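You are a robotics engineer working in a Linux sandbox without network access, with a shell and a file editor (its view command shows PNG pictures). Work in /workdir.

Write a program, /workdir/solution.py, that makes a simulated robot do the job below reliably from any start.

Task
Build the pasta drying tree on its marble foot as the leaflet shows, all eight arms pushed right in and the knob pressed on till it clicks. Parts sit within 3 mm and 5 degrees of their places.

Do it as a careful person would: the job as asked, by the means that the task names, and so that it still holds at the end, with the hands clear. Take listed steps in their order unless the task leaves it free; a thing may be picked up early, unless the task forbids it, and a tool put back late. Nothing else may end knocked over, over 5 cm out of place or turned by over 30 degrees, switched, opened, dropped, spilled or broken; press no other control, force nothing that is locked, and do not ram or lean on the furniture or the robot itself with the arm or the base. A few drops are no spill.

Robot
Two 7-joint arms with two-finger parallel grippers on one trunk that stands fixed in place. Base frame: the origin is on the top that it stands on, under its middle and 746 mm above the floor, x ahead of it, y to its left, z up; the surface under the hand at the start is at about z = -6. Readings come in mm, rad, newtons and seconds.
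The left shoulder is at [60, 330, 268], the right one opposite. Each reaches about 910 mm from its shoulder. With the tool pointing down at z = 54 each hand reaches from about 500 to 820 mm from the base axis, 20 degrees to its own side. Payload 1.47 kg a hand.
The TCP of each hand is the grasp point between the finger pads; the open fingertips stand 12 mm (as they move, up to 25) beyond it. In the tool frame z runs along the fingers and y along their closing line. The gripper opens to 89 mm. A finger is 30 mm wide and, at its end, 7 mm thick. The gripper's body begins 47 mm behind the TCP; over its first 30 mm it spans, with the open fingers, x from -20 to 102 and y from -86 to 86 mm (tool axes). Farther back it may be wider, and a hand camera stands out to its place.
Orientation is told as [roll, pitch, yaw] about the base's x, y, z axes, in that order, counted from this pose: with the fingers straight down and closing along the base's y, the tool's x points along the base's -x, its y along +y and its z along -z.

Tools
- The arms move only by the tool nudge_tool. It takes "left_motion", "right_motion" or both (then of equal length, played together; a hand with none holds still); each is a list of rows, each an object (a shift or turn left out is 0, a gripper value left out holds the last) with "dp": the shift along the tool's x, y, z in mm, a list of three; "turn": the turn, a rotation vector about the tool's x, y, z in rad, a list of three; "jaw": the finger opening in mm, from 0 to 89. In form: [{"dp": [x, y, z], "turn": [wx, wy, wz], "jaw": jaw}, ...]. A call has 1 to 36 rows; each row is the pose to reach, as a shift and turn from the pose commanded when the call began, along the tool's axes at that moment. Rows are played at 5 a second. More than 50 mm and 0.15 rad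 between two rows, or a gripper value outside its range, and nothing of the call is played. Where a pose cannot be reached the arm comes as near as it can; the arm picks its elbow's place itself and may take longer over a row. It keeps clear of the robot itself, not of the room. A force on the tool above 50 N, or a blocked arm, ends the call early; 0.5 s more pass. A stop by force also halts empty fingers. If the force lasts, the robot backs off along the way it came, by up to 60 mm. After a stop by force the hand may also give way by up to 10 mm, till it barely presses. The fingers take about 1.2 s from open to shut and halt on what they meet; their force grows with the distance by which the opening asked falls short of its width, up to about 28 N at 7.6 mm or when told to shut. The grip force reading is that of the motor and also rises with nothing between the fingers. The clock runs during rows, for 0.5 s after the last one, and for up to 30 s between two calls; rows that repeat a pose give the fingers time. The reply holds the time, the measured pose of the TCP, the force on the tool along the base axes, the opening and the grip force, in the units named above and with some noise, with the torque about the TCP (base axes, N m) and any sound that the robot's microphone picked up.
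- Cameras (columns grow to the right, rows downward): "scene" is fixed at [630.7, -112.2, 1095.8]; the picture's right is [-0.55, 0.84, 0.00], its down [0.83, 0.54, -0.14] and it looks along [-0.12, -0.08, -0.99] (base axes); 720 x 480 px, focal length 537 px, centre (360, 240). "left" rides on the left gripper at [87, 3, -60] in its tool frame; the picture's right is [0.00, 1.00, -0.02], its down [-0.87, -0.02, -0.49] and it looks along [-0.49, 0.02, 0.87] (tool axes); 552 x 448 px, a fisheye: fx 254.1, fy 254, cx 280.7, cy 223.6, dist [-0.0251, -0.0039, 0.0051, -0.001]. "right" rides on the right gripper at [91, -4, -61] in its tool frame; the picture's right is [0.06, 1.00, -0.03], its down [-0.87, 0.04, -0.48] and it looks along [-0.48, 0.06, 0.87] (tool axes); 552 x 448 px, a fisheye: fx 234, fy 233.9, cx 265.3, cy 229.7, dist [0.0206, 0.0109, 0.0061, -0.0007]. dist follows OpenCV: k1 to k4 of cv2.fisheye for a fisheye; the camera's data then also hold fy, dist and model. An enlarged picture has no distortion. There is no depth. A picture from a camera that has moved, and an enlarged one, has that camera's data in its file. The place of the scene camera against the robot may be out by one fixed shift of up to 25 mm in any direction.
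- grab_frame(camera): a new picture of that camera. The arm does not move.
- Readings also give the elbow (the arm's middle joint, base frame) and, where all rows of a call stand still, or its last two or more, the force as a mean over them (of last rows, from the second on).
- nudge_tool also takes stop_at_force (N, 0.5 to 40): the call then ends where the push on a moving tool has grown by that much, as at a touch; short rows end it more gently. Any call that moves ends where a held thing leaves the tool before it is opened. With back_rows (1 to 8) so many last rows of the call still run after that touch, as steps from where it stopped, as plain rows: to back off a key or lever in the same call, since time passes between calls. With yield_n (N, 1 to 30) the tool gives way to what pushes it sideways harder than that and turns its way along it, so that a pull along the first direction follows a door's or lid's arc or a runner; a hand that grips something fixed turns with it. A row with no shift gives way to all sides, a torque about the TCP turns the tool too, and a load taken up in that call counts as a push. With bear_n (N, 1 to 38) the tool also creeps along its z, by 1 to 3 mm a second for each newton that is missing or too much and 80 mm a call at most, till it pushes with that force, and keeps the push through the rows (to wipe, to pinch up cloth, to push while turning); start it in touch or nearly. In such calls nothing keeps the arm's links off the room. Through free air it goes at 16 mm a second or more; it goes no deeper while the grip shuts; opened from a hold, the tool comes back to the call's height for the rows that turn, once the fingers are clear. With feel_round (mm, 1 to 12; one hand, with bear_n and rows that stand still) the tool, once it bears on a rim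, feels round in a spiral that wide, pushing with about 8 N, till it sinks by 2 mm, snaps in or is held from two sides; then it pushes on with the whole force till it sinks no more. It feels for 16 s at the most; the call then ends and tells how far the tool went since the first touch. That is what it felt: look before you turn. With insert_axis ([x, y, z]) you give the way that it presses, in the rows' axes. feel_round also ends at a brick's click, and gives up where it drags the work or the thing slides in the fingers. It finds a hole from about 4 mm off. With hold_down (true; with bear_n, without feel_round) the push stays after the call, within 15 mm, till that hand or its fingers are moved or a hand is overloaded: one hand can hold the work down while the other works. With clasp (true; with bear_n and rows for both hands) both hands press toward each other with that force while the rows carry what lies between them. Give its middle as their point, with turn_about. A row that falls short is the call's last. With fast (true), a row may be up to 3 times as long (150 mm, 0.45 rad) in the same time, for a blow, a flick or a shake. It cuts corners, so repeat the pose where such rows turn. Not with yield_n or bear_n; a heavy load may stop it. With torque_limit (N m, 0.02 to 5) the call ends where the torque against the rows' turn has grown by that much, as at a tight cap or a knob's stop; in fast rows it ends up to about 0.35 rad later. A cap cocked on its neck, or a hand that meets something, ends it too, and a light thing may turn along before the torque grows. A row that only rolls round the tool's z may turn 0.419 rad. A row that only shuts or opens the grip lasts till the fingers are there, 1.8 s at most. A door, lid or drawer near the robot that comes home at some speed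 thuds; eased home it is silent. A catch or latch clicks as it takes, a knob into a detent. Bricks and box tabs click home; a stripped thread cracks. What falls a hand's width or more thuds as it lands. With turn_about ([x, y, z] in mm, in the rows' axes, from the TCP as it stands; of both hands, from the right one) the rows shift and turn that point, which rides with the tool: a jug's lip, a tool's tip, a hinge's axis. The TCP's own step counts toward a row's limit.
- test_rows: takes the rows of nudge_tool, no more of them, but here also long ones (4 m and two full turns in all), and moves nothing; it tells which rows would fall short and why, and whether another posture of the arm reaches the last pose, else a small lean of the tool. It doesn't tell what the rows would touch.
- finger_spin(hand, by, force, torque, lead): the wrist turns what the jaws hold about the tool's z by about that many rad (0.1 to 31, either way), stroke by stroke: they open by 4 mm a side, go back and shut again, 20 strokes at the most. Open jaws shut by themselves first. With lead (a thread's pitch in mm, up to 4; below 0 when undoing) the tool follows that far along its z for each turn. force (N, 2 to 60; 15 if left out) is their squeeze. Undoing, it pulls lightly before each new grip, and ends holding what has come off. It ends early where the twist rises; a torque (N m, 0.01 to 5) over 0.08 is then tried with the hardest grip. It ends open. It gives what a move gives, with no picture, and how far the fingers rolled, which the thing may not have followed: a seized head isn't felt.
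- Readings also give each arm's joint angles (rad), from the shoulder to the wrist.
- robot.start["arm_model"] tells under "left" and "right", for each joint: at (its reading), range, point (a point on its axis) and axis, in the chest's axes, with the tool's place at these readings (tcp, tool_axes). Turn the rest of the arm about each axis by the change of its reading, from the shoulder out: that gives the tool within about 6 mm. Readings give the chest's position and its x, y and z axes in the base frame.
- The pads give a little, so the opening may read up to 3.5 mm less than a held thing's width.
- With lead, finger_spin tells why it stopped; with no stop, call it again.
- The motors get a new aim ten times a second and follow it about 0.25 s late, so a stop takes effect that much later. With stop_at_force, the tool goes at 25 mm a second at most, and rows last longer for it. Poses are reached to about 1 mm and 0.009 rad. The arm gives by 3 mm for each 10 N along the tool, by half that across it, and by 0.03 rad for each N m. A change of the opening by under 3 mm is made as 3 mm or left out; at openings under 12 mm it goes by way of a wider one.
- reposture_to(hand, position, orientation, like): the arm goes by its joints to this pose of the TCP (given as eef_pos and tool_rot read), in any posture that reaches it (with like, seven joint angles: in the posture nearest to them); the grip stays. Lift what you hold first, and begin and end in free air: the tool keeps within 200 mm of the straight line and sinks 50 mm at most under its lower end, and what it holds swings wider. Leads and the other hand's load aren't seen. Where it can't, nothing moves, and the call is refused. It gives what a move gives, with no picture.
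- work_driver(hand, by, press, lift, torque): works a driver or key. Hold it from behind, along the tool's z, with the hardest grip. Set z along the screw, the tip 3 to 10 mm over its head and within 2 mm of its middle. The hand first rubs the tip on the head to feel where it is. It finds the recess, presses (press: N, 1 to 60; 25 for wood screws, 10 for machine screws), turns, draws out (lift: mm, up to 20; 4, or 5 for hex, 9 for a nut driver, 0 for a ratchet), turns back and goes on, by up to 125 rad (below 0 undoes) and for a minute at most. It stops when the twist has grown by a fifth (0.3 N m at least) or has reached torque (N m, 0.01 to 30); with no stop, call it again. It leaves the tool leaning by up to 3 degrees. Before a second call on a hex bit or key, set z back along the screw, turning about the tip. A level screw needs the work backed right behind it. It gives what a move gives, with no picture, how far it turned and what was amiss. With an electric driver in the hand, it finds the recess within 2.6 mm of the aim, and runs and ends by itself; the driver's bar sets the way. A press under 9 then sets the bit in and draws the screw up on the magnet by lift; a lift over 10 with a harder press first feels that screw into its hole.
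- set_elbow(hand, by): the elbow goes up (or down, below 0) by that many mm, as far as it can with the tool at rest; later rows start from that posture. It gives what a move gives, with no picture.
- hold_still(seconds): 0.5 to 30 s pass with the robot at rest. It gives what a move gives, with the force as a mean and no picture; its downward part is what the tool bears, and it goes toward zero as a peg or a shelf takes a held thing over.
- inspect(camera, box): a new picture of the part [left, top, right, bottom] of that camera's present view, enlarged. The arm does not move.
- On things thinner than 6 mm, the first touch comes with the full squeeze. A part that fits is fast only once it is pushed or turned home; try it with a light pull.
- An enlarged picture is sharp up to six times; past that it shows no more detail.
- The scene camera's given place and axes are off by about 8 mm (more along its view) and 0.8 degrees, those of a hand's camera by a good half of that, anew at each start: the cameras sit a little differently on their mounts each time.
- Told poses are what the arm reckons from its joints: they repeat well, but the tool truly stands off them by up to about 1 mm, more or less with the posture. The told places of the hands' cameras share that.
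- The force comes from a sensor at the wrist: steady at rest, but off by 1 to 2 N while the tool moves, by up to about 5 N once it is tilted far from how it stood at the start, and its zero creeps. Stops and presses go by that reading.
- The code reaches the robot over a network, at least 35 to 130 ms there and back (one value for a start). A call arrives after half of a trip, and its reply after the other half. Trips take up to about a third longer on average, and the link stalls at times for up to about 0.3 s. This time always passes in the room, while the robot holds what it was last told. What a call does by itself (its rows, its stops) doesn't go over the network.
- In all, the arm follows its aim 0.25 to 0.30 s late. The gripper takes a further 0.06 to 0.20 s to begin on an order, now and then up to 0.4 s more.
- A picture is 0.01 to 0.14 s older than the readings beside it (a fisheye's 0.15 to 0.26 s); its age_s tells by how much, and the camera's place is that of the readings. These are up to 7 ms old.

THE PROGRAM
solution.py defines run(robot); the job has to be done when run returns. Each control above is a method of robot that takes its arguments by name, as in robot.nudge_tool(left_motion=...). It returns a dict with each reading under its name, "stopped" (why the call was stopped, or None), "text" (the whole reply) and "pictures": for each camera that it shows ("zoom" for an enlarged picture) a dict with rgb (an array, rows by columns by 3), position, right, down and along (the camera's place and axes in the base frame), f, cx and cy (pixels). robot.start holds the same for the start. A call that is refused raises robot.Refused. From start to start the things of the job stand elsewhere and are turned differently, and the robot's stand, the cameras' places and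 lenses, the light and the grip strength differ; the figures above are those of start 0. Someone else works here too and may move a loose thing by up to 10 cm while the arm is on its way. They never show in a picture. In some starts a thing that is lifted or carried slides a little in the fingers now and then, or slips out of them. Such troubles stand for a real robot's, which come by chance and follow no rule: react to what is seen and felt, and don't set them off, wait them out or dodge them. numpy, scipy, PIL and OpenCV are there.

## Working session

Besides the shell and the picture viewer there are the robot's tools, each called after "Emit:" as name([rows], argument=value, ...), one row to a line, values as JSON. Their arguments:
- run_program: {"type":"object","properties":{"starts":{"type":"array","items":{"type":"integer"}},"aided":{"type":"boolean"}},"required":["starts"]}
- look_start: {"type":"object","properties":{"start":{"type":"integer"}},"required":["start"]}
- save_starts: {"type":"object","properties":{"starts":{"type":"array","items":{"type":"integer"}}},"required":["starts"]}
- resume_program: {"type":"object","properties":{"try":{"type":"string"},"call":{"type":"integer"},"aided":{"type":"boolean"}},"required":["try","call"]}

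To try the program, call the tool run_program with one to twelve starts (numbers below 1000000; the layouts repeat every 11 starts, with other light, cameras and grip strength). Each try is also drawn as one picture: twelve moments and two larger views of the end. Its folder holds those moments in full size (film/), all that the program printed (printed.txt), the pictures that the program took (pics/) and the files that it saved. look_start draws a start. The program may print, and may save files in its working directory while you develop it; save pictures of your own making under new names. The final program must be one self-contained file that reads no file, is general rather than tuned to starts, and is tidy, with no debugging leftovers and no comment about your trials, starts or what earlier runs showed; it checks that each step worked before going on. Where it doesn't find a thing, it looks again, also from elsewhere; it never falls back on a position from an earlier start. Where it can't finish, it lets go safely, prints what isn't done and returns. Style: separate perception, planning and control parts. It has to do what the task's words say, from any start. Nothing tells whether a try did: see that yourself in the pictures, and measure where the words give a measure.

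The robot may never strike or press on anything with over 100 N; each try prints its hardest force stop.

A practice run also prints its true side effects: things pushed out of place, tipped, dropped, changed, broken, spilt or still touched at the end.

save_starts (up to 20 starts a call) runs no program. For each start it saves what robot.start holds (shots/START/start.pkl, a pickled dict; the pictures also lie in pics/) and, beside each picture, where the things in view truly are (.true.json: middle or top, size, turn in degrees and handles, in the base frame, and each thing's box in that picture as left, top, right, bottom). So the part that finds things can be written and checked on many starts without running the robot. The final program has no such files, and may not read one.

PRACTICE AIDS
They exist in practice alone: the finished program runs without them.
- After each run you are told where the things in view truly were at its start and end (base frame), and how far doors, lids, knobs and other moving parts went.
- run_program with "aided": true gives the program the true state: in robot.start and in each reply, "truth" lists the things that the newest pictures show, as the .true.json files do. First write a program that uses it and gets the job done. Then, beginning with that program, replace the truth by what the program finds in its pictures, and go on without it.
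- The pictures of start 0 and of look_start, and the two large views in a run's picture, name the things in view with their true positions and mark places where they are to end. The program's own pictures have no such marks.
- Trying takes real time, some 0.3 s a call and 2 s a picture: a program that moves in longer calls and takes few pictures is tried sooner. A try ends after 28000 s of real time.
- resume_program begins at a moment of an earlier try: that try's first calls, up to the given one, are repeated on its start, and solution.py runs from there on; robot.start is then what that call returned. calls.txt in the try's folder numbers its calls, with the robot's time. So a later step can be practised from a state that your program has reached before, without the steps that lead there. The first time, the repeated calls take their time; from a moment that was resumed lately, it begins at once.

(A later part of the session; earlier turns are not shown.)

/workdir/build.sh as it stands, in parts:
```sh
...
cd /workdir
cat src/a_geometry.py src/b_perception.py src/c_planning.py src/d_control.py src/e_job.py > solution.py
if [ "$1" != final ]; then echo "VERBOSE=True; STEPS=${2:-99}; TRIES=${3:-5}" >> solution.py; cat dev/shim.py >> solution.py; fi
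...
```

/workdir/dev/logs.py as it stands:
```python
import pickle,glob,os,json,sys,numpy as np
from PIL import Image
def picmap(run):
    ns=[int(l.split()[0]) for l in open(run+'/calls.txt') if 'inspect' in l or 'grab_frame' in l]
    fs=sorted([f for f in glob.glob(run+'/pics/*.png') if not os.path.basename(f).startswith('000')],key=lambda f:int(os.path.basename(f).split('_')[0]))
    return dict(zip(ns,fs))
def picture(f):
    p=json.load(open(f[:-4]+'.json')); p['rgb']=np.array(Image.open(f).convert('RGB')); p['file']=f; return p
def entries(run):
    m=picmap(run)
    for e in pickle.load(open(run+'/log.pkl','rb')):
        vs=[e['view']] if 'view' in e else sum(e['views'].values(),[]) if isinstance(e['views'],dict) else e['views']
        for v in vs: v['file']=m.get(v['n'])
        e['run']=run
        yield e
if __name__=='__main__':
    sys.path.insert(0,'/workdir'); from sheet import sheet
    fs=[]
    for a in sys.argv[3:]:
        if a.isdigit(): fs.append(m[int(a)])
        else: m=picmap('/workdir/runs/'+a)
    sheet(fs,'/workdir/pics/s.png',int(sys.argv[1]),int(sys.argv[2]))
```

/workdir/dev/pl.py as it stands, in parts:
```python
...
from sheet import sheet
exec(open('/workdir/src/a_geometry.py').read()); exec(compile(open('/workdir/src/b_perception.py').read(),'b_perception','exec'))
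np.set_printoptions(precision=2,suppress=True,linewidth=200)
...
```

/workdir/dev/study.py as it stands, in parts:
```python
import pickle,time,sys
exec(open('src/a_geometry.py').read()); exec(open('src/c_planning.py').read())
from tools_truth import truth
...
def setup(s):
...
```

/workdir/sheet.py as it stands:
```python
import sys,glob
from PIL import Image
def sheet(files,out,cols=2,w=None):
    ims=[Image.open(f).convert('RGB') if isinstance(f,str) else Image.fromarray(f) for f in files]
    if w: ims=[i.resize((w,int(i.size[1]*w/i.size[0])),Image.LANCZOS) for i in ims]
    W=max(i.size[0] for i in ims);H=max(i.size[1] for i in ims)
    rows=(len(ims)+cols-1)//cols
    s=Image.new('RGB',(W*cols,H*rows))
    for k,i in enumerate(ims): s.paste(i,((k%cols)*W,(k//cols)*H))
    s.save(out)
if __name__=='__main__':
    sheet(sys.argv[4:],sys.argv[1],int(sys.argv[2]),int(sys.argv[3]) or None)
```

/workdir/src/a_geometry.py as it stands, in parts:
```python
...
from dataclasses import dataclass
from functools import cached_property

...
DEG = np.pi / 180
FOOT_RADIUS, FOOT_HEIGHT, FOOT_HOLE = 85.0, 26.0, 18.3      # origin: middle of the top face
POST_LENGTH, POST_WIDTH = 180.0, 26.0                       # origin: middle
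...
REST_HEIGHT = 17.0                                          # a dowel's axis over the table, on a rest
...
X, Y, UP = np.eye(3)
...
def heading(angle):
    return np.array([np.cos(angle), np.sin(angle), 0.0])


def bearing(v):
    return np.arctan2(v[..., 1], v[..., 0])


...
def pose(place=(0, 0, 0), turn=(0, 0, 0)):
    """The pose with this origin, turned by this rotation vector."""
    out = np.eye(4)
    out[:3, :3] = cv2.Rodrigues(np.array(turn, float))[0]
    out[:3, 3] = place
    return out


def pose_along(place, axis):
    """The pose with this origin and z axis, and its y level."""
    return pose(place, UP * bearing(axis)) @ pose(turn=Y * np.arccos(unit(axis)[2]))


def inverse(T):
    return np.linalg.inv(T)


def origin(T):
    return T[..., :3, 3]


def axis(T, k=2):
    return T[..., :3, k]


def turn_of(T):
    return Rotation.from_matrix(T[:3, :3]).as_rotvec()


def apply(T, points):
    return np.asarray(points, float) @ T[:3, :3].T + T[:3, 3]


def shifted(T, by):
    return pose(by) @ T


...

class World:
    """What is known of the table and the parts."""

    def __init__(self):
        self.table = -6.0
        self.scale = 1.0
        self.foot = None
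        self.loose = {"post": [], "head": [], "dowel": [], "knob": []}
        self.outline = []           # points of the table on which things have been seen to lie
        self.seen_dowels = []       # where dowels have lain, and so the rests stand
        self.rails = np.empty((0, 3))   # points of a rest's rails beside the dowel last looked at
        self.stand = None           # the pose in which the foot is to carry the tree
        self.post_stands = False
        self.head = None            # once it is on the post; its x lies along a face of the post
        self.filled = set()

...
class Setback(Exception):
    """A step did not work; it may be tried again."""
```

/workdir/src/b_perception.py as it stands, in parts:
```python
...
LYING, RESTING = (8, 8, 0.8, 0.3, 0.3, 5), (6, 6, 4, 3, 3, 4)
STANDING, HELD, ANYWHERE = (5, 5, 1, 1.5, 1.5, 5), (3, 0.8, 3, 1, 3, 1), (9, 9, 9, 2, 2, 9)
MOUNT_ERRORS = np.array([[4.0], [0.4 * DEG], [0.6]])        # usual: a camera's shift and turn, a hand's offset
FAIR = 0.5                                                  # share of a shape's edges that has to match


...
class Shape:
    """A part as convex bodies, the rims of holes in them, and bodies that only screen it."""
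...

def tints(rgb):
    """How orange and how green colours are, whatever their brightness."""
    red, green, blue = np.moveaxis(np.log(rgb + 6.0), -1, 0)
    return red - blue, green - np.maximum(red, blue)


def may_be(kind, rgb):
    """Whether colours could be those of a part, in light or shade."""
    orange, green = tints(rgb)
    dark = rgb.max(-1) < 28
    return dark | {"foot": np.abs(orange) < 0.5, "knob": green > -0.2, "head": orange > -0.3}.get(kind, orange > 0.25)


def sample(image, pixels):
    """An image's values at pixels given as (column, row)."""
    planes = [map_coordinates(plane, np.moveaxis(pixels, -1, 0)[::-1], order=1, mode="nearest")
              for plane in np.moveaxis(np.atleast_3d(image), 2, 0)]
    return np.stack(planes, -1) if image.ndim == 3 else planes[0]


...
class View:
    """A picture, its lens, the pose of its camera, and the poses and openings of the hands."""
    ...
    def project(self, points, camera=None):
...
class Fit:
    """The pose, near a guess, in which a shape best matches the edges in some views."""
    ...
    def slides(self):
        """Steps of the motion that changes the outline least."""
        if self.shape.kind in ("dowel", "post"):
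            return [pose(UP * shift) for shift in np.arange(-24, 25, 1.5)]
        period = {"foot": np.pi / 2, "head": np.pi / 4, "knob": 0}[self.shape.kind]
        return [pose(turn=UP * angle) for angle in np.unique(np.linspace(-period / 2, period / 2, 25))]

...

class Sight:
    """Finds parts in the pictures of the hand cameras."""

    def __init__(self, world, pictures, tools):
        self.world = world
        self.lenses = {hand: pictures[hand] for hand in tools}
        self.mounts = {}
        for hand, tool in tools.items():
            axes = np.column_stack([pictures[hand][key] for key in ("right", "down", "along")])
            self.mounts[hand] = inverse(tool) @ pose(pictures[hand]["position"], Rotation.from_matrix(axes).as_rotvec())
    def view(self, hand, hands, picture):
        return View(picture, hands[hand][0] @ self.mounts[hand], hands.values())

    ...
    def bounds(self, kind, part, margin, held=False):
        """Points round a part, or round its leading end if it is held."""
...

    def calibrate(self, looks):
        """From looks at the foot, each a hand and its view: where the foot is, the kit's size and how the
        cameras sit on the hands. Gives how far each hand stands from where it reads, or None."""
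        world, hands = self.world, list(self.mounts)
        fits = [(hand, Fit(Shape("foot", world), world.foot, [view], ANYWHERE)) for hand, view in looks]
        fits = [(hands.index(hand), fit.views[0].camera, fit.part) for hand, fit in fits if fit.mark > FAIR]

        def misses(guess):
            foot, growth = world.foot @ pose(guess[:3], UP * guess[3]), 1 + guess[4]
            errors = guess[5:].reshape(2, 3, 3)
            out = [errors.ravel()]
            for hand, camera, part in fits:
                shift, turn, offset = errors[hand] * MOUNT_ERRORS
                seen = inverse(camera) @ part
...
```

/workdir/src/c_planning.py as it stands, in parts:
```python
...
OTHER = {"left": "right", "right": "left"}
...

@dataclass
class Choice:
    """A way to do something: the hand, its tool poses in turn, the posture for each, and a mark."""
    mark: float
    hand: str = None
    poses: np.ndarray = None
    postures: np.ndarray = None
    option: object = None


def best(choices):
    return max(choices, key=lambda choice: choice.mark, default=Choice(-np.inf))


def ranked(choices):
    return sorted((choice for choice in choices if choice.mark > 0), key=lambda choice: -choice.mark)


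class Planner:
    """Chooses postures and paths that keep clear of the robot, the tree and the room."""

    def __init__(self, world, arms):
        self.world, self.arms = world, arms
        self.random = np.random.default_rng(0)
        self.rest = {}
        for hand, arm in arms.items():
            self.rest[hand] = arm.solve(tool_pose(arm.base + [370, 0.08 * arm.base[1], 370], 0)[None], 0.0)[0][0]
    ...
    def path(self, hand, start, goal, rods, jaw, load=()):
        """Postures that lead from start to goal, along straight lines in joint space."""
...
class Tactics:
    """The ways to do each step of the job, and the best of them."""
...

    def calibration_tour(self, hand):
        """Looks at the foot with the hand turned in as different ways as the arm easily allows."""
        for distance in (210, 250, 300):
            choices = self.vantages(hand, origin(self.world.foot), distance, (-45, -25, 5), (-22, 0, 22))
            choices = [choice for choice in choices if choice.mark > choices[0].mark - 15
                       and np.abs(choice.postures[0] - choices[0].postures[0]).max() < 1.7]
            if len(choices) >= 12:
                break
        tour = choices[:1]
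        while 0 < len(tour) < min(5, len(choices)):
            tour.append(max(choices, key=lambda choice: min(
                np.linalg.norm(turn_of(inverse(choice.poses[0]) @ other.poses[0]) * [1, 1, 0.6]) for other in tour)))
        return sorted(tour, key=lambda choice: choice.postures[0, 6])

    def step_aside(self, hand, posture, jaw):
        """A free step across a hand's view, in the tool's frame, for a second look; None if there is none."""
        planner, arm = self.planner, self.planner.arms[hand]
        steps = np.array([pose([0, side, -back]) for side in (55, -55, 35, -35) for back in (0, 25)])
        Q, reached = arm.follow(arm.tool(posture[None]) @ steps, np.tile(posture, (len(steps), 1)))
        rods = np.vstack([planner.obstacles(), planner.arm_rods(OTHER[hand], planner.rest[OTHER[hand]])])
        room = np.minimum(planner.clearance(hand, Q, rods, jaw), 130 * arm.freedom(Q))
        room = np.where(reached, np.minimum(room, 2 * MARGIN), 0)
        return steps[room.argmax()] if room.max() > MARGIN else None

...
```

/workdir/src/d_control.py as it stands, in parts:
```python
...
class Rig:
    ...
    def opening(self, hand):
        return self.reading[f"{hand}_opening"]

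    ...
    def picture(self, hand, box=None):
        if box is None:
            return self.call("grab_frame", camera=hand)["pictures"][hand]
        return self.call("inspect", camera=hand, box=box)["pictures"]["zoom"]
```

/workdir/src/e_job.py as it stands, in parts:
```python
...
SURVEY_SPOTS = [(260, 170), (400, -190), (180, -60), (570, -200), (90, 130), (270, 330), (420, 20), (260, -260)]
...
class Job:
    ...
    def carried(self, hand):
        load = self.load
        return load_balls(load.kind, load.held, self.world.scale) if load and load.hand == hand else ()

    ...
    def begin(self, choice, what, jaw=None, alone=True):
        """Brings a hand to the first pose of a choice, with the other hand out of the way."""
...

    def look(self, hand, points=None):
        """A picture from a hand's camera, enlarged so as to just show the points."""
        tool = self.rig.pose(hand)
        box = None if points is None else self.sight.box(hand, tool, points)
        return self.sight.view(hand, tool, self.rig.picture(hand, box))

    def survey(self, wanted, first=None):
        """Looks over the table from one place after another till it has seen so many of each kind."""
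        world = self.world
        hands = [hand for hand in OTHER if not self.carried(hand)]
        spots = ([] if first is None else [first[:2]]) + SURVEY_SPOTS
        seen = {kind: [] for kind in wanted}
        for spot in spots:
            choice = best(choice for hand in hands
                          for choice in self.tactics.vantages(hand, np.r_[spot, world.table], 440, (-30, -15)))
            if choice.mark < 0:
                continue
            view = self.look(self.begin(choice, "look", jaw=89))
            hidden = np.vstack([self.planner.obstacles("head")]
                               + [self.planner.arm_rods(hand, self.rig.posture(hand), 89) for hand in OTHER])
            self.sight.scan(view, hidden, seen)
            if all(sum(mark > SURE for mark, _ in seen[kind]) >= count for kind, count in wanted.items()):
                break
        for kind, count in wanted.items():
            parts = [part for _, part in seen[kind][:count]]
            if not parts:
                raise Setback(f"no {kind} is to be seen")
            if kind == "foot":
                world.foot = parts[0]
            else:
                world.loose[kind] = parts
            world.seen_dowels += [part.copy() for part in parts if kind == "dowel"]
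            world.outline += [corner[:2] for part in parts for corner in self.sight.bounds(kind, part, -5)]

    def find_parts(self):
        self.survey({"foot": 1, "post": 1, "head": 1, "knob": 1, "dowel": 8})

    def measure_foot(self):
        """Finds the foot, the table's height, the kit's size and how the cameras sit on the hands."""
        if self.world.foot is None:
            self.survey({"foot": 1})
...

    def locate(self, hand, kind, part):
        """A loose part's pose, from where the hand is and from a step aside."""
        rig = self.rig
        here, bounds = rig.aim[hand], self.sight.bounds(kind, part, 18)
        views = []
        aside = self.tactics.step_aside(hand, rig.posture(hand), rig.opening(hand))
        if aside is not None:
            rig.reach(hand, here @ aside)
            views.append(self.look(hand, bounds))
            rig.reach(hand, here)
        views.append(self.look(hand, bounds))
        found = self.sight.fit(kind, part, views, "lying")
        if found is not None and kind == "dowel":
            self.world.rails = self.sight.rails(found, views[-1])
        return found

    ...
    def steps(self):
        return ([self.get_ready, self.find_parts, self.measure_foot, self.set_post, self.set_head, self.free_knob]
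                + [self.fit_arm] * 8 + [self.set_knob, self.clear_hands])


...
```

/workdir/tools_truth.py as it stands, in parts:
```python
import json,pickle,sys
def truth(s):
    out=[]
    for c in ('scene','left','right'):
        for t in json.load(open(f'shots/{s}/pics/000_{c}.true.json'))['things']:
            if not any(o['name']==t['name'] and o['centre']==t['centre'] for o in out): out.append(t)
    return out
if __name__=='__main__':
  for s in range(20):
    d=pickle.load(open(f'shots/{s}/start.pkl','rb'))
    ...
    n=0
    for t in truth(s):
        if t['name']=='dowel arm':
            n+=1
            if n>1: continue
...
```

View /workdir/pics/s.png

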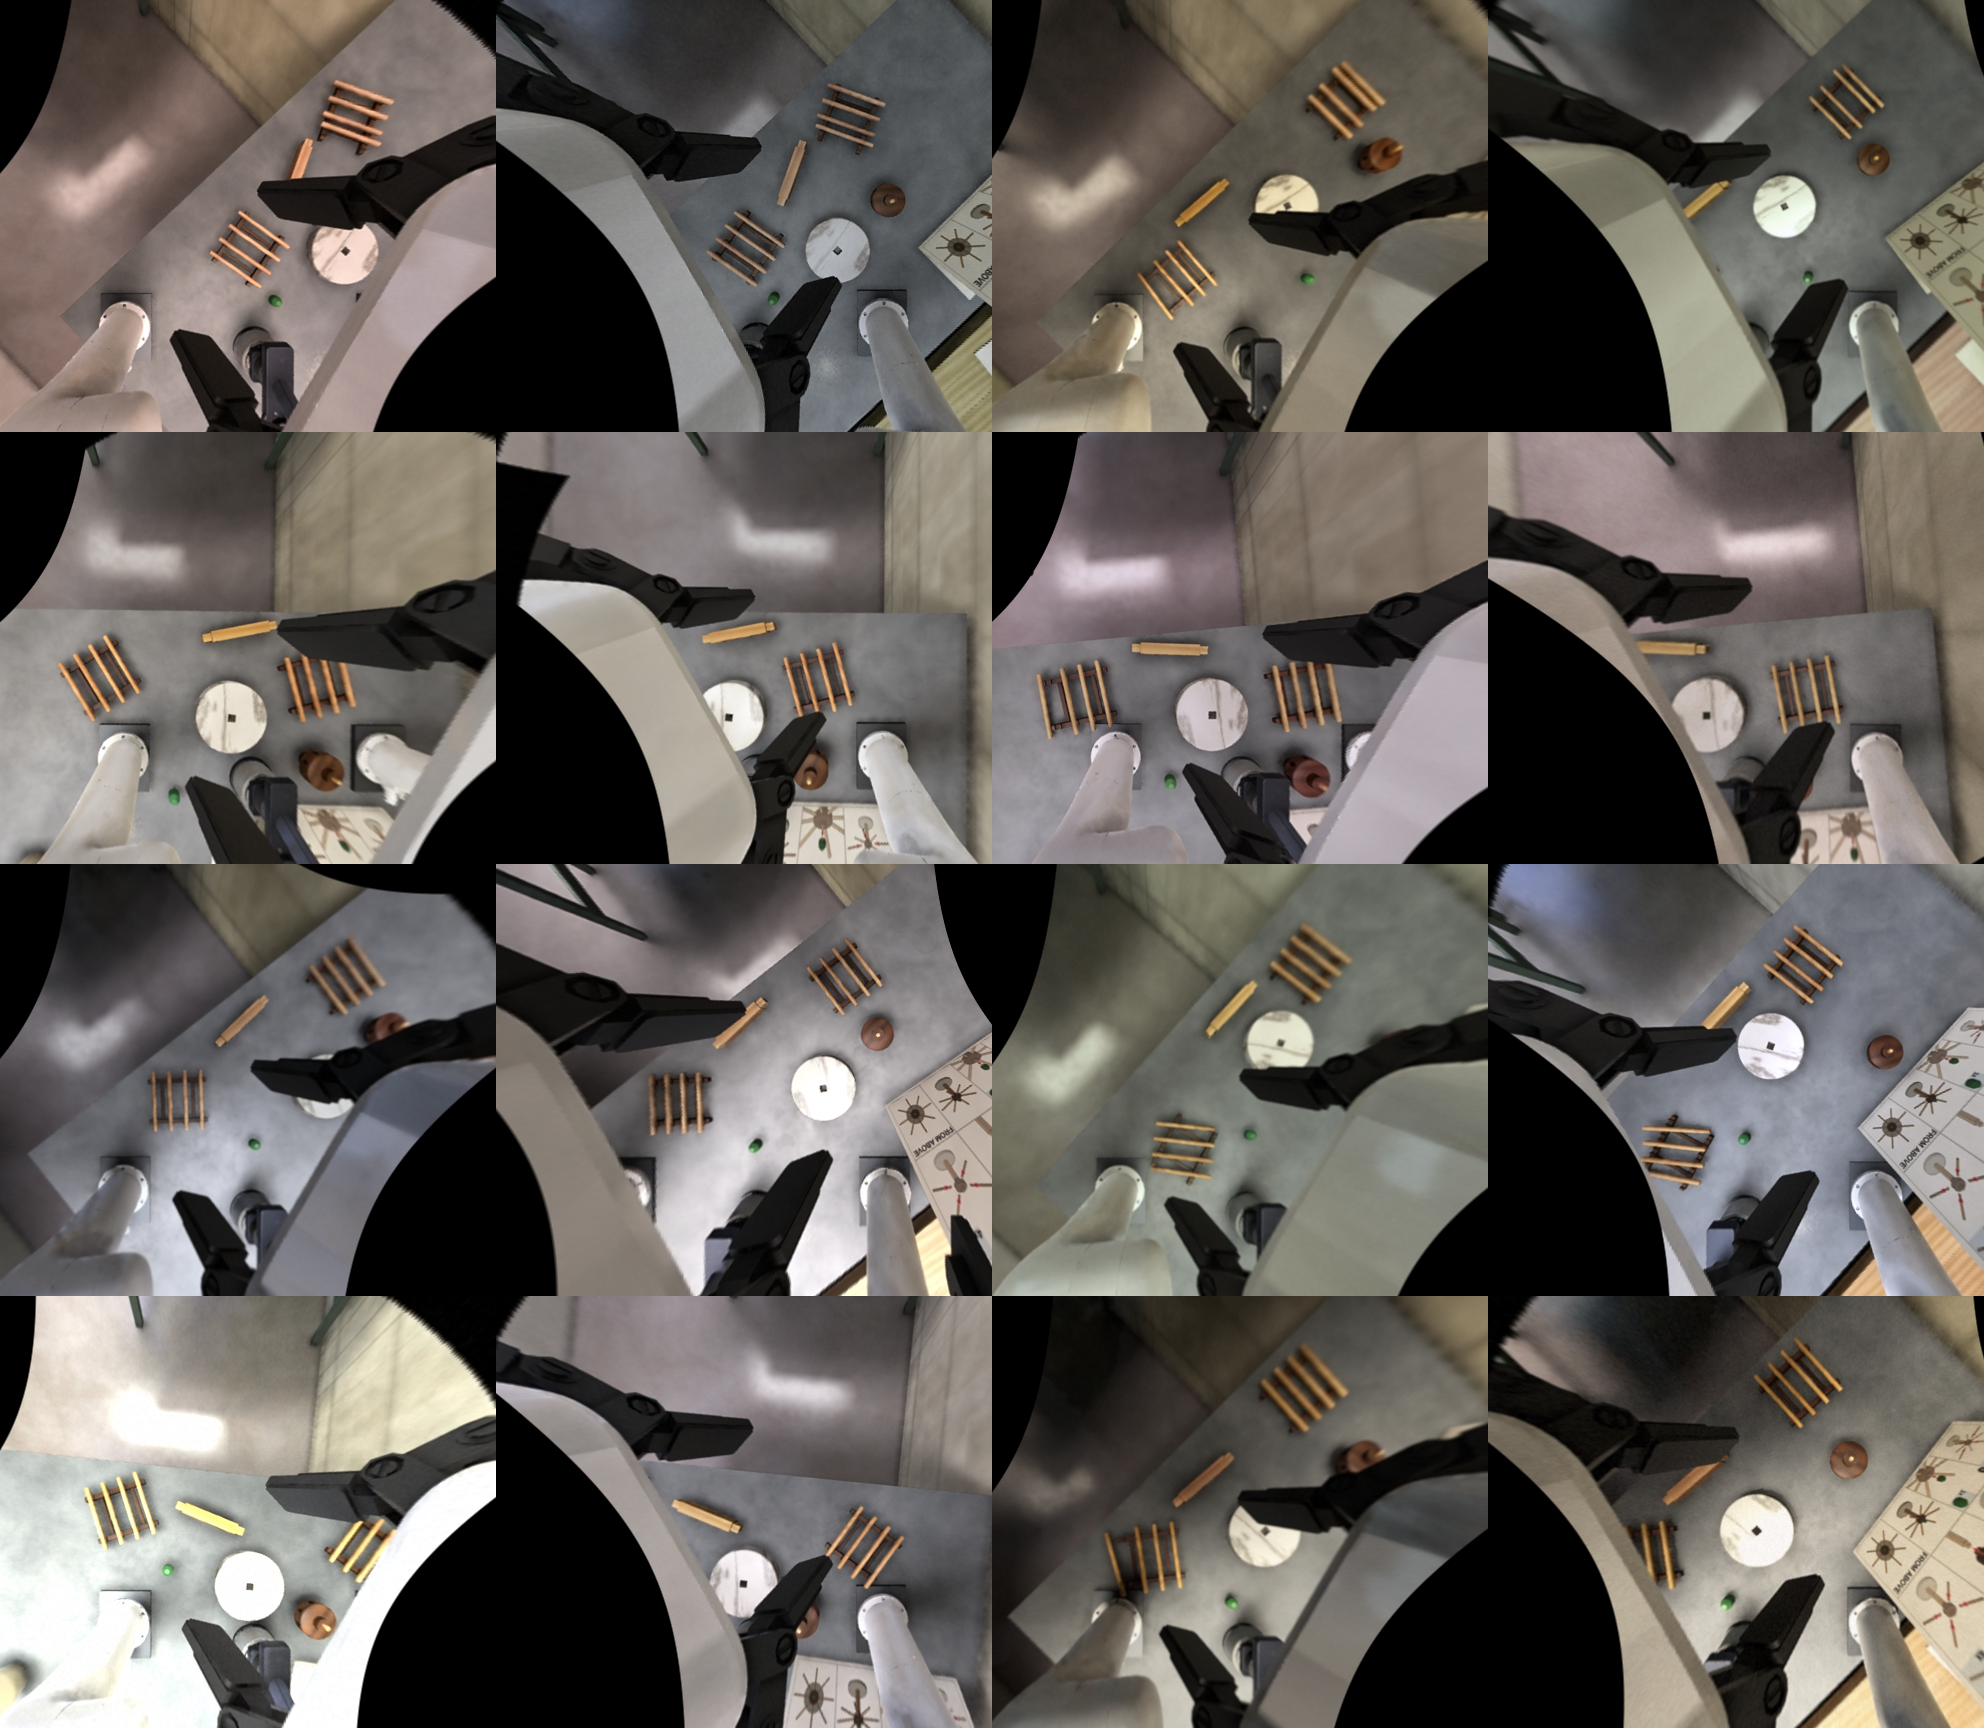

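```bash
cd /workdir; python3 - <<'E'
s=open('src/b_perception.py').read()
a=s.index("def tints("); b=s.index("def sample(")
s=s[:a]+'''def may_be(kind, rgb):
    """Whether colours could be those of a part, in light or shade."""
    red, green, blue = np.log(rgb + 6.0).T
    fits = {"foot": np.abs(red - blue) < 0.6, "knob": green - red > -0.2, "head": red - blue > -0.3}
    return (rgb.max(1) < 28) | fits.get(kind, red - blue > 0.2)


'''+s[b:]
s=s.replace('''class Sight:
''','''def ring(radius, count=12):
    return radius * np.array([heading(2 * np.pi * k / count)[:2] for k in range(count)])


def row(half_length, y):
    return np.linspace([-half_length, y], [half_length, y], 9)


# How a loose part looks from above: the height at which it shows, the weights of log red, green and blue
# that make it stand out, points on it, groups of points off it, and the least contrast between them.
LOOKS = {
    "foot": (FOOT_HEIGHT, (0, 0.5, 0.5), np.vstack([ring(25), ring(48), ring(68)]), [ring(2, 4), ring(108)], -0.2),
    "post": (18, (1.2, 0, -1), np.vstack([row(60, -6), row(60, 6)]), [row(60, -30), row(60, 30)], 0.15),
    "head": (42, (1, -1, 0), np.vstack([ring(16), ring(29)]), [ring(68)[:6], ring(68)[6:]], 0.03),
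    "dowel": (REST_HEIGHT, (1.4, 0.3, -1), row(66, 0), [row(72, -13), row(72, 13), row(96, 0)[::8]], 0.12),
    "knob": (18, (-0.7, 1, -0.3), ring(5, 6), [ring(32)[:6], ring(32)[6:]], 0.15)}


class Sight:
''')
s=s.replace('''    def calibrate(self''','''    def spot(self, kind, view, most):
        """Rough poses in which loose parts of a kind may lie, the likeliest first."""
        level, weights, on, off, least = LOOKS[kind]
        cell, border = 2.5, 46
        grid = np.stack(np.meshgrid(np.arange(-290, 1000, cell), np.arange(-720, 740, cell),
                                    self.world.table + level, indexing="ij"), -1)[:, :, 0]
        tint = np.log(view.picture["rgb"] + np.float32(10)) @ np.float32(weights)
        tint = cv2.GaussianBlur(cv2.remap(tint, np.float32(view.project(grid)), None, cv2.INTER_LINEAR), (0, 0), 0.8)
        grid = grid[border:-border, border:-border]

        def at(points, angle):
            corners = np.rint(points @ pose(turn=UP * angle)[:2, :2].T / cell).astype(int) + border
            return [tint[i:i + grid.shape[0], j:j + grid.shape[1]] for i, j in corners]

        long = kind in ("post", "dowel")
        angles = np.arange(0, 180 if long else 1, 3) * DEG
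        marks = np.array([(np.min(at(on, angle), 0) + np.mean(at(on, angle), 0)) / 2
                          - np.max([np.mean(at(group, angle), 0) for group in off], 0) for angle in angles])
        angles, marks, found = angles[marks.argmax(0)], marks.max(0), []
        self.debug = []
        while len(found) < most and marks.max() > least:
            peak = np.unravel_index(marks.argmax(), marks.shape)
            self.debug.append(marks[peak])
            height = {"foot": FOOT_HEIGHT, "post": POST_WIDTH / 2, "dowel": REST_HEIGHT}.get(kind, 0)
            place = grid[peak] + UP * (height * self.world.scale - level)
            found.append(pose_along(place, heading(angles[peak])) if long else pose(place))
            near = np.abs(apply(pose(turn=-UP * angles[peak]), grid - place))[..., :2]
            marks[np.all(near < np.abs(on).max(0) + 13, -1)] = -np.inf
        return found

    def calibrate(self''')
open('src/b_perception.py','w').write(s)
E
cat >> dev/pl.py <<'E'
NAMES={'foot':'marble foot','socket':'marble foot','post':'square post','head':'round head','dowel':'dowel arm','knob':'green knob'}
def rawview(f):
    p=picture(f); C=np.eye(4); C[:3]=np.column_stack([p[k] for k in('right','down','along','position')]); return View(p,C)
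E
cat > dev/p5.py <<'E'
from pl import *
from tools_truth import truth
S=Sight.__new__(Sight); S.world=World()
for r in (22,24,25,26,27,29,30,31,32):
    fs=sorted(f for f in glob.glob(f'/workdir/runs/026_start{r}/pics/*.png') if 'zoom' not in f and '/000' not in f)
    T=truth(r%11)+(truth(r%11+11) if r%11<9 else [])
    for f in fs[:3]:
        v=rawview(f); t=time.time(); out=''
        for kind in LOOKS:
            ps=S.spot(kind,v,11 if kind=='dowel' else 3); out+=' '+kind[0].upper()+':'
            for p,m in zip(ps,S.debug):
                d=min(np.linalg.norm(origin(p)[:2]-x['centre'][:2]) for x in T if x['name']==NAMES[kind])
                out+=(' %.0f'%(100*m)) if d<13 else ' (%.0f)'%(100*m)
        print(r,out,'t%.1f'%(time.time()-t))
E
export OMP_NUM_THREADS=1 OPENBLAS_NUM_THREADS=1; time python3 dev/p5.py
```

```text
22  F: (15) (11) (8) P: (32) (28) (20) H: (8) (6) (5) D: 75 71 67 64 (64) 60 58 55 (35) (25) (24) K: 51 16 t0.7
22  F: 54 (37) (30) P: 56 (22) (20) H: 30 (6) (5) D: 79 76 76 70 56 53 53 51 (44) (33) (32) K: (48) t0.7
22  F: (68) (57) (45) P: 59 (25) (24) H: 34 (6) (6) D: 78 74 69 68 62 61 58 (56) (44) (37) (32) K: 46 t0.6
24  F: (27) (19) (15) P: 94 (44) (28) H: (41) (9) (7) D: 81 78 76 75 (70) 66 60 (25) (25) (24) (24) K: (53) 25 t0.7
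24  F: 55 (29) (22) P: (72) (34) (31) H: 29 (11) (9) D: 92 88 87 (80) (40) (31) (30) (29) (28) (27) (27) K: 43 t0.7
24  F: 63 (31) (21) P: 93 (52) (28) H: (40) (12) (9) D: 81 77 77 77 73 68 (51) (30) (30) (29) (28) K: 52 18 t0.7
25  F: 69 (27) (22) P: 87 (60) (49) H: 34 (7) (6) D: 94 93 88 87 82 75 (68) (53) (31) (31) (29) K: (47) (16) t0.7
25  F: 38 (28) (22) P: (76) (41) (39) H: 26 (5) (5) D: 108 89 89 85 (49) (30) (29) (28) (27) (27) (26) K: (25) t0.7
25  F: 51 (15) (12) P: (69) (41) (39) H: 27 (9) (8) D: 92 90 88 87 74 70 (34) (32) (32) (31) (31) K: (24) t0.7
26  F: 54 (13) (9) P: 65 (44) (43) H: (41) (7) (6) D: 82 81 (81) 78 73 69 65 59 (42) (28) (28) K: (38) t0.7
26  F: 101 (86) (35) P: (64) (38) (36) H: (6) (4) (4) D: 78 78 72 65 (46) (34) (33) (30) (29) (29) (28) K: (18) t0.7
26  F: 48 (24) (11) P: 64 (31) (29) H: 28 (6) (6) D: 74 72 71 68 56 49 (46) 39 (31) (31) (31) K: 37 t0.7
27  F: (28) (20) (16) P: 63 (27) (18) H: (21) (7) (6) D: 60 59 58 56 53 53 (51) 49 (44) 36 (29) K: (45) t0.7
27  F: (74) (34) 25 P: (57) (20) (17) H: 25 (7) (6) D: 63 62 61 57 (53) 50 (49) (45) (44) (31) (30) K: 45 (35) (23) t0.7
27  F: (95) (62) (62) P: (60) (26) (23) H: 34 (9) (8) D: 68 63 62 57 54 (40) (39) (32) (31) (31) (30) K: 42 t0.6
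29  F: (26) (18) (9) P: 71 (22) (20) H: (6) (6) (5) D: 74 73 70 68 61 58 (54) (50) 43 (37) (24) K: 40 t0.7
29  F: (78) 60 (54) P: (75) (36) (35) H: 34 (14) (13) D: (104) 96 94 93 92 (89) (84) (78) 68 (57) (52) K: 51 (38) (21) t0.7
29  F: 58 (45) (30) P: 69 (22) (21) H: 35 (17) (10) D: 76 74 71 71 71 (64) 61 (53) (37) (31) (31) K: 37 t0.7
30  F: (56) 46 (18) P: 50 (30) (22) H: 29 (6) (5) D: 71 45 41 40 (37) 36 36 (33) (31) (31) (29) K: 38 t0.7
30  F: (70) (59) (34) P: (71) (40) (36) H: 10 (5) (4) D: 105 (101) 94 93 (65) (37) (32) (29) (29) (29) (29) K: t0.7
30  F: 75 (50) (25) P: (56) (35) (34) H: 24 (8) (6) D: 107 97 96 93 (34) (32) (31) (31) (31) (30) (28) K: 42 20 t0.7
31  F: (16) (16) (15) P: 73 (50) (47) H: 30 (8) (7) D: 97 92 92 85 71 62 (53) (44) (39) (35) (32) K: 42 t0.6
31  F: (55) (37) (37) P: (70) (62) (50) H: (28) (8) (8) D: 110 (110) 106 105 (86) (63) (36) (31) (31) (30) (30) K: 47 (46) (22) t0.7
31  F: 39 (30) (28) P: 72 (67) (54) H: 32 (16) (8) D: 113 95 93 (93) (83) 74 65 (57) (34) (33) (28) K: 39 (17) t0.7
32  F: (38) (28) (23) P: (51) (31) (21) H: (7) (5) (5) D: (57) 55 51 (50) (50) 47 (47) (33) (28) (28) (28) K: 37 t0.7
32  F: 31 (28) (20) P: (20) (18) (16) H: 26 (13) (7) D: 62 61 57 56 48 (46) (37) (32) (29) (28) (28) K: t0.7
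32  F: 45 (26) (22) P: 60 (34) (18) H: (16) (9) (8) D: 63 55 55 53 50 50 49 (44) (37) (30) (30) K: 41 (17) t0.7
real	0m18.547s
user	0m17.660s
sys	0m0.997s
```

```bash
cd /workdir; python3 - <<'E'
s=open('src/b_perception.py').read()
a=s.index("# How a loose part looks"); b=s.index("class Sight")
s=s[:a]+'''@dataclass
class Look:
    """How a loose part stands out from above."""
    level: float            # height over the table at which it shows
    weights: tuple          # of log red, green and blue
    on: np.ndarray          # points on it
    off: list               # groups of points off it
    least: float            # contrast that is worth a closer look

    def tint(self, view):
        return np.log(view.picture["rgb"] + np.float32(10)) @ np.float32(self.weights)

    def contrast(self, tint_at):
        on = tint_at(self.on)
        return 0.8 * np.min(on, 0) + 0.2 * np.mean(on, 0) - np.max([np.mean(tint_at(off), 0) for off in self.off], 0)


LOOKS = {
    "foot": Look(FOOT_HEIGHT, (0, 0.5, 0.5), np.vstack([ring(25), ring(48), ring(68)]), [ring(2), ring(108)], -0.25),
    "post": Look(18, (1.2, 0, -1), np.vstack([row(66, -6), row(66, 6)]), [row(60, -30), row(60, 30)], 0.25),
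    "head": Look(42, (1, -1, 0), np.vstack([ring(16), ring(29)]), [ring(68)[:6], ring(68)[6:]], 0.06),
    "dowel": Look(REST_HEIGHT, (1.4, 0.3, -1), row(70, 0), [row(72, -13), row(72, 13), row(98, 0)[::8]], 0.22),
    "knob": Look(18, (-0.7, 1, -0.3), ring(5), [ring(32)[:6], ring(32)[6:]], 0.2)}


'''+s[b:]
a=s.index("    def spot("); b=s.index("    def calibrate(")
s=s[:a]+'''    def spot(self, kind, view, most):
        """Rough poses in which loose parts of a kind may lie, the likeliest first."""
        look, cell, border = LOOKS[kind], 2.5, 46
        grid = np.stack(np.meshgrid(np.arange(-290, 1000, cell), np.arange(-720, 740, cell),
                                    self.world.table + look.level, indexing="ij"), -1)[:, :, 0]
        tint = cv2.remap(look.tint(view), np.float32(view.project(grid)), None, cv2.INTER_LINEAR)
        tint, grid = cv2.GaussianBlur(tint, (0, 0), 0.8), grid[border:-border, border:-border]

        def tint_at(angle, points):
            corners = np.rint(points @ pose(turn=UP * angle)[:2, :2].T / cell).astype(int) + border
            return [tint[i:i + grid.shape[0], j:j + grid.shape[1]] for i, j in corners]

        angles = np.arange(0, 180 if kind in LONG else 1, 3) * DEG
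        marks = np.array([look.contrast(partial(tint_at, angle)) for angle in angles])
        angles, marks, found = angles[marks.argmax(0)], marks.max(0), []
        height = {"foot": FOOT_HEIGHT, "post": POST_WIDTH / 2, "dowel": REST_HEIGHT - 3}.get(kind, 0)
        while len(found) < most and marks.max() > look.least:
            peak = np.unravel_index(marks.argmax(), marks.shape)
            place = grid[peak] + UP * (height * self.world.scale - look.level)
            found.append(pose_along(place, heading(angles[peak])) if kind in LONG else pose(place))
            near = np.abs(apply(pose(turn=-UP * angles[peak]), grid - place))[..., :2]
            marks[np.all(near < 2 * np.abs(look.on).max(0) + 13, -1)] = -np.inf
        return found

    def fit(self, kind, guess, views, spread):
        """A part's pose, or None if nothing near the guess looks like it."""
        fit = Fit(Shape(kind, self.world), guess, views, spread)
        return fit.part if fit.mark > FAIR[kind] else None

    def fit_loose(self, kind, guess, views):
        """The same for a part that lies on the table or on a rest."""
        part = self.fit(kind, guess, views, {"foot": ANYWHERE, "dowel": RESTING}.get(kind, LYING))
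        if part is None:
            return None
        look, view = LOOKS[kind], views[-1]
        plan = pose(origin(part) + UP * look.level * (kind in ("head", "knob")), UP * bearing(axis(part)))
        tint = look.tint(view)
        on, *off = (np.median(sample(tint, view.project(apply(plan, np.pad(points, [(0, 0), (0, 1)])))))
                    for points in (look.on, *look.off))
        self.debug = on - max(off)
        if on - max(off) < look.least:
            return None
        if kind in LONG:
            return pose_along(origin(part), axis(part))
        return pose(origin(part), UP * bearing(axis(part, 0)))

'''+s[b:]
s=s.replace('in ("dowel", "post"):\n            return [pose(UP * shift)','in LONG:\n            return [pose(UP * shift)')
s=s.replace("FAIR = 0.5                                                  # share of a shape's edges that has to match\n",'FAIR = {"foot": 0.45, "post": 0.5, "head": 0.36, "dowel": 0.55, "knob": 0.5}    # share of edges that has to match\nLONG = ("post", "dowel")\n')
s=s.replace("fit.mark > FAIR]",'fit.mark > FAIR["foot"]]')
open('src/b_perception.py','w').write(s)
s=open('src/a_geometry.py').read()
s=s.replace("import cached_property","import cached_property, partial")
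open('src/a_geometry.py','w').write(s)

s=open('src/c_planning.py').read()
a=s.index("    def calibration_tour("); b=s.index("    def step_aside(")
s=s[:a]+'''    def calibration_tour(self, hand):
        """Looks at the foot from near and far, with the hand turned in as different ways as the arm easily allows."""
        def vantages(distances):
            for distance in distances:
                choices = self.vantages(hand, origin(self.world.foot), distance, (-45, -25, 5), (-22, 0, 22))
                if len(choices) >= 12:
                    break
            return [choice for choice in choices if choice.mark > choices[0].mark - 18]

        def novelty(choice):
            handy = np.abs(choice.postures[0] - tour[0].postures[0]).max() < 1.7
            turns = [turn_of(inverse(choice.poses[0]) @ other.poses[0]) for other in tour]
            return handy * np.linalg.norm(np.multiply(turns, [1, 1, 0.6]), axis=1).min()

        near, far = vantages((180, 215, 250)), vantages((360, 320))
        tour = near[:1]
        for choices in (near, near, far, far) if near and far else ():
            tour.append(max(choices, key=novelty))
        return sorted(tour, key=lambda choice: choice.postures[0, 6])

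'''+s[b:]
open('src/c_planning.py','w').write(s)

s=open('src/e_job.py').read()
a=s.index("    def look(self"); b=s.index("    def locate(")
s=s[:a]+'''    def look(self, hand, points=None):
        """A picture from a hand's camera, enlarged so as to just show the points."""
        rig = self.rig
        box = None if points is None else self.sight.box(hand, rig.pose(hand), points)
        picture = rig.picture(hand, box)
        return self.sight.view(hand, {side: (rig.pose(side), rig.opening(side)) for side in OTHER}, picture)

    def survey(self, wanted):
        """Looks over the table from one place after another till it has seen so many of each kind."""
        world, sight = self.world, self.sight
        hands = [hand for hand in OTHER if not self.carried(hand)]
        found = {kind: [] for kind in wanted}
        for spot in world.missed + SURVEY_SPOTS:
            choice = best(choice for hand in hands
                          for choice in self.tactics.vantages(hand, np.r_[spot, world.table], 440, (-30, -15)))
            lacking = [kind for kind in wanted if len(found[kind]) < wanted[kind]]
            if not lacking:
                break
            if choice.mark > 0:
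                view = self.look(self.begin(choice, "look", jaw=89))
                for kind in lacking:
                    self.collect(choice.hand, kind, sight.spot(kind, view, wanted[kind] + 2), found[kind], wanted[kind])
        world.missed = []
        for kind, parts in found.items():
            if not parts:
                raise Setback(f"no {kind} is to be seen")
            world.loose[kind] = parts
            world.seen_dowels += [part.copy() for part in parts if kind == "dowel"]
            world.outline += [corner[:2] for part in parts for corner in sight.bounds(kind, part, -5)]

    def collect(self, hand, kind, guesses, found, count):
        """Adds to those found the guesses that an enlarged picture bears out."""
        for guess in guesses:
            if len(found) < count and not any(same_place(guess, other) for other in found):
                part = self.sight.fit_loose(kind, guess, [self.look(hand, self.sight.bounds(kind, guess, 28))])
                if part is not None and not any(same_place(part, other) for other in found):
                    found.append(part)

    def measure_foot(self):
        """Finds the foot, the table's height, the kit's size and how the cameras sit on the hands."""
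        rig, world = self.rig, self.world
        self.survey({"foot": 1})
        world.foot = world.loose.pop("foot")[0]
        looks = []
        for hand in OTHER:
            for choice in self.tactics.calibration_tour(hand):
                self.begin(choice, "look at the foot")
                looks.append((hand, self.look(hand, self.sight.bounds("foot", world.foot, 22))))
        offsets = self.sight.calibrate(looks)
        if offsets is None:
            raise Setback("the looks at the foot don't agree")
        for hand, offset in offsets.items():
            rig.offset[hand] = rig.offset[hand] + offset
            rig.aim[hand] = shifted(rig.aim[hand], offset)

    def find_parts(self):
        self.survey({"post": 1, "head": 1, "knob": 1, "dowel": 8})

'''+s[b:]
s=s.replace("self.get_ready, self.find_parts, self.measure_foot,","self.get_ready, self.measure_foot, self.find_parts,")
open('src/e_job.py','w').write(s)
s=open('src/a_geometry.py').read()
s=s.replace('''class World:''','''def same_place(part, other):
    """Whether two sightings of long parts are of one."""
    ends = apply(inverse(other) @ part, [-50 * UP, 50 * UP])
    return np.abs(ends[:, 1]).max() < 10 and np.linalg.norm(ends.mean(0)) < 100


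class World:''')
s=s.replace("        self.seen_dowels = []","        self.missed = []            # places where parts have gone missing\n        self.seen_dowels = []")
open('src/a_geometry.py','w').write(s)
E
cat > dev/study5.py <<'E'
exec(open('dev/study.py').read().split("if __name__")[0])
for s in range(11):
    st,w,pl=setup(s); tc=Tactics(w,pl); w.outline=[(origin(w.foot)+80*heading(a))[:2] for a in range(6)]
    print(s,[[int(np.linalg.norm(origin(c.poses[0]@pl.arms[h].camera)-origin(w.foot))) for c in tc.calibration_tour(h)] for h in OTHER],end=' ')
    if s==0: w.outline=[]
    print([ (lambda c:'%s%.0f'%((c.hand or '-')[0],c.mark))(best(c for h in OTHER for c in tc.vantages(h,np.r_[sp,-6],440,(-30,-15)))) for sp in [(260, 170), (400, -190), (180, -60), (570, -200), (90, 130), (270, 330), (420, 20), (260, -260)]])
E
python3 dev/study5.py
```

```text
0 [[359, 179, 179, 359, 179], [360, 180, 180, 180, 360]] ['r140', 'l140', 'l140', 'r140', 'r138', 'r140', 'l140', 'l140']
1 [[179, 359, 179, 359, 179], [180, 360, 180, 180, 360]] ['r140', 'l140', 'l140', 'r138', 'r139', 'r140', 'l140', 'l140']
2 [[179, 359, 179, 359, 179], [180, 180, 180, 360, 360]] ['r140', 'l140', 'l140', 'l140', 'r139', 'r140', 'l140', 'l140']
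3 [[360, 180, 180, 360, 180], [179, 359, 359, 179, 179]] ['r140', 'l140', 'l140', 'r132', 'r139', 'r140', 'l140', 'l140']
4 [[360, 180, 180, 360, 180], [179, 359, 359, 179, 179]] ['r140', 'l140', 'l140', 'l115', 'r138', 'r140', 'l140', 'l140']
5 [[179, 359, 179, 179, 359], [359, 179, 179, 359, 179]] ['r140', 'l140', 'l140', 'r139', 'r138', 'r140', 'l140', 'l140']
6 [[180, 360, 180, 180, 360], [360, 180, 180, 180, 360]] ['r140', 'r140', 'l140', 'l140', 'r139', 'r140', 'l140', 'l140']
7 [[179, 359, 179, 359, 179], [179, 359, 179, 179, 359]] ['r140', 'l140', 'l140', 'l140', 'r138', 'r140', 'l140', 'l140']
8 [[359, 179, 179, 179, 359], [179, 179, 179, 359, 359]] ['r140', 'l140', 'l140', 'l140', 'r138', 'r140', 'r140', 'l140']
9 [[179, 359, 179, 359, 179], [180, 360, 180, 180, 360]] ['r140', 'l140', 'l140', '--inf', 'r139', 'r140', 'l140', 'l140']
10 [[180, 360, 180, 360, 180], [360, 180, 180, 360, 180]] ['r140', 'l140', 'l140', 'l140', 'r138', 'r140', 'l140', 'l140']
```

```bash
cd /workdir; python3 - <<'E'
import sys; sys.path.insert(0,'dev')
from logs import *
for e in entries('runs/024_start12'):
    if e['f']=='fit': print(e.get('kind'),e.get('how'),[v['n'] for v in e['views']],end=' | ')
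E
echo; grep -n "take\|##\|fit_arm:" runs/024_start12/printed.txt | tail -32 | cut -c1-190; ls runs/024_start12 runs/024_start12/film
```

```text
post lying [55, 57] | socket level [65] | post held [66] | head lying [77, 79] | post standing [87] | head held [88] | head held [92] | head standing [99] | knob lying [104, 106] | knob held [115] | dowel lying [125, 127] | head standing [139] | head standing [143] | dowel held [145, 147] | dowel lying [216, 218] | dowel lying [228, 230] | dowel lying [239, 241] | head standing [253] | head standing [257] | dowel held [259, 261] | head standing [306] | head standing [310] | dowel held [312, 314] | head standing [359] | head standing [363] | dowel held [365, 367] | 
290:## fit_arm call 208 t 320.6 real 464
293:   . 211 take rep r 325.4 [ 361.8 -123.   284.2] F [-0.5  0.1 -0.5] M [0.0, -0.08, -0.02] o 0.0 dq 0.00 ['stops so far: 4']
294:   . 212 take rep r 326.9 [319.5  -6.6 212.1] F [-0.7  0.3 -0.8] M [-0.04, -0.09, 0.0] o 0.0 dq 0.09 ['stops so far: 4']
295:   . 213 take rep r 328.3 [220.   85.6 106.5] F [-0.8 -0.8 -0.8] M [0.06, -0.1, 0.0] o 0.0 dq 0.04 ['stops so far: 4']
296:   . 214 take nud r 330.3 [220.8  85.7 106.6] F [-0.6 -0.4 -0.9] M [0.02, -0.09, 0.0] o 55.6  ['stops so far: 4']
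300:fit_arm: the dowel is not where it was
304:   . 223 take rep r 341.1 [344.6 -38.  301.1] F [-0.8  0.4 -0.1] M [-0.04, -0.12, -0.03] o 88.8 dq 0.02 ['stops so far: 4']
305:   . 224 take rep r 342.4 [ 426.7 -193.7  278.1] F [-0.6  0.2 -0.2] M [-0.03, -0.09, -0.03] o 88.8 dq 0.01 ['stops so far: 4']
306:   . 225 take rep r 343.9 [ 435.1 -288.1  115.2] F [-0.4  0.6  0.3] M [-0.09, -0.08, -0.02] o 88.8 dq 0.10 ['stops so far: 4']
307:   . 226 take nud r 345.7 [ 434.9 -287.6  115.2] F [-0.5  0.6  0.1] M [-0.06, -0.09, -0.03] o 55.6  ['stops so far: 4']
311:   . 231 take nud r 350.7 [ 430.  -267.5   58.8] F [-0.6  0.6 -0.1] M [-0.08, -0.13, -0.03] o 20.9  ['stops so far: 4']
312:   . 232 take nud r 353.3 [ 429.7 -266.9   35.1] F [-0.7  0.6 -0. ] M [-0.08, -0.11, -0.02] o 20.9  ['stops so far: 4']
313:   . 233 take nud r 355.1 [ 429.6 -267.3   35.7] F [-0.7  0.8  1.6] M [-0.07, -0.13, -0.03] o 0.0  ['stops so far: 4']
314:fit_arm: the fingers shut to 0.0 mm, which is not the dowel
317:   . 236 take rep r 359.9 [ 434.5 -287.3  115.1] F [-0.6  0.5 -0.1] M [-0.06, -0.11, -0.03] o 20.9 dq 0.01 ['stops so far: 4']
318:   . 237 take nud r 361.7 [ 434.6 -287.2  115.2] F [-0.6  0.6 -0.1] M [-0.08, -0.1, -0.04] o 56.0  ['stops so far: 4']
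322:   . 242 take nud r 366.7 [ 427.2 -260.8   57.9] F [-0.7  0.9 -0.1] M [-0.09, -0.14, -0.07] o 20.9  ['stops so far: 4']
323:   . 243 take nud r 369.3 [ 427.2 -260.3   34. ] F [-0.7  0.9 -0.1] M [-0.1, -0.13, -0.05] o 20.9  ['stops so far: 4']
324:   . 244 take nud r 371.1 [ 427.2 -260.4   33.9] F [-0.7  0.9  0.2] M [-0.13, -0.11, -0.04] o 10.8  ['stops so far: 4']
325:   . 245 take nud r 373.3 [ 433.3 -287.1  112.1] F [-0.8  1.1  0.2] M [-0.14, -0.12, -0.05] o 10.8  ['stops so far: 4']
374:fit_arm: the dowel won't go into its hole
426:fit_arm: the dowel won't go into its hole
622:## fit_arm call 450 t 681.7 real 1088
623:fit_arm: the right arm has no free way
627:fit_arm: the right arm has no free way
629:fit_arm: the right arm has no free way
631:fit_arm: the right arm has no free way
633:fit_arm: the right arm has no free way
641:    self.take("dowel", dowel, [hand])
643:  File "solution.py", line 1024, in take
644:    hand = self.begin(choice, f"take the {kind}", jaw=56)
658:## end call 456 t 704.5 real 1123 filled 2
runs/024_start12:
calls.txt
film
film.png
log.pkl
pics
printed.txt
solution.py

runs/024_start12/film:
00_0s.png
01_35s.png
02_61s.png
03_98s.png
04_128s.png
05_182s.png
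06_229s.png
07_316s.png
08_393s.png
09_541s.png
10_633s.png
11_705s.png
```

```bash
cd /workdir; python3 dev/logs.py 3 552 024_start12 125 127 145 218 230 241; grep -E "^   \. 1(2[6-9]|3[0-4]) " runs/024_start12/printed.txt | cut -c1-170
```

```text
   . 126 locate nud r 191.6 [263.7  57.9 106.7] F [-0.7 -0.2 -0.8] M [0.0, -0.05, -0.01] o 55.6  
   . 128 take nud r 193.3 [251.2  40.6  50.6] F [-0.4 -0.4 -1.1] M [0.04, -0.06, -0.01] o 20.4  
   . 129 take nud r 196.1 [251.2  41.1  26.6] F [-0.3 -0.3 -0.9] M [0.03, -0.02, 0.0] o 20.4  
   . 130 take nud r 197.7 [251.1  41.1  26.7] F [-0.3 -0.2 -0.8] M [0.01, -0.03, -0.02] o 10.4  
   . 131 take nud r 200.1 [263.7  57.1 107.1] F [-0.7 -0.4 -1.3] M [0.03, -0.15, -0.01] o 10.4  
   . 132 fit_arm rep r 201.7 [284.9 -40.  271.9] F [-0.4  0.4 -1.7] M [-0.08, -0.05, 0.0] o 10.4 dq 0.00 
   . 133 fit_arm rep r 203.1 [ 334.  -143.6  265.1] F [-0.3  0.4 -1. ] M [-0.1, -0.03, -0.01] o 10.4 dq 0.00 
   . 134 fit_arm rep r 204.7 [ 359.1 -273.3  222.8] F [-0.2  0.7 -0.7] M [-0.11, 0.02, -0.02] o 10.8 dq 0.03 
```

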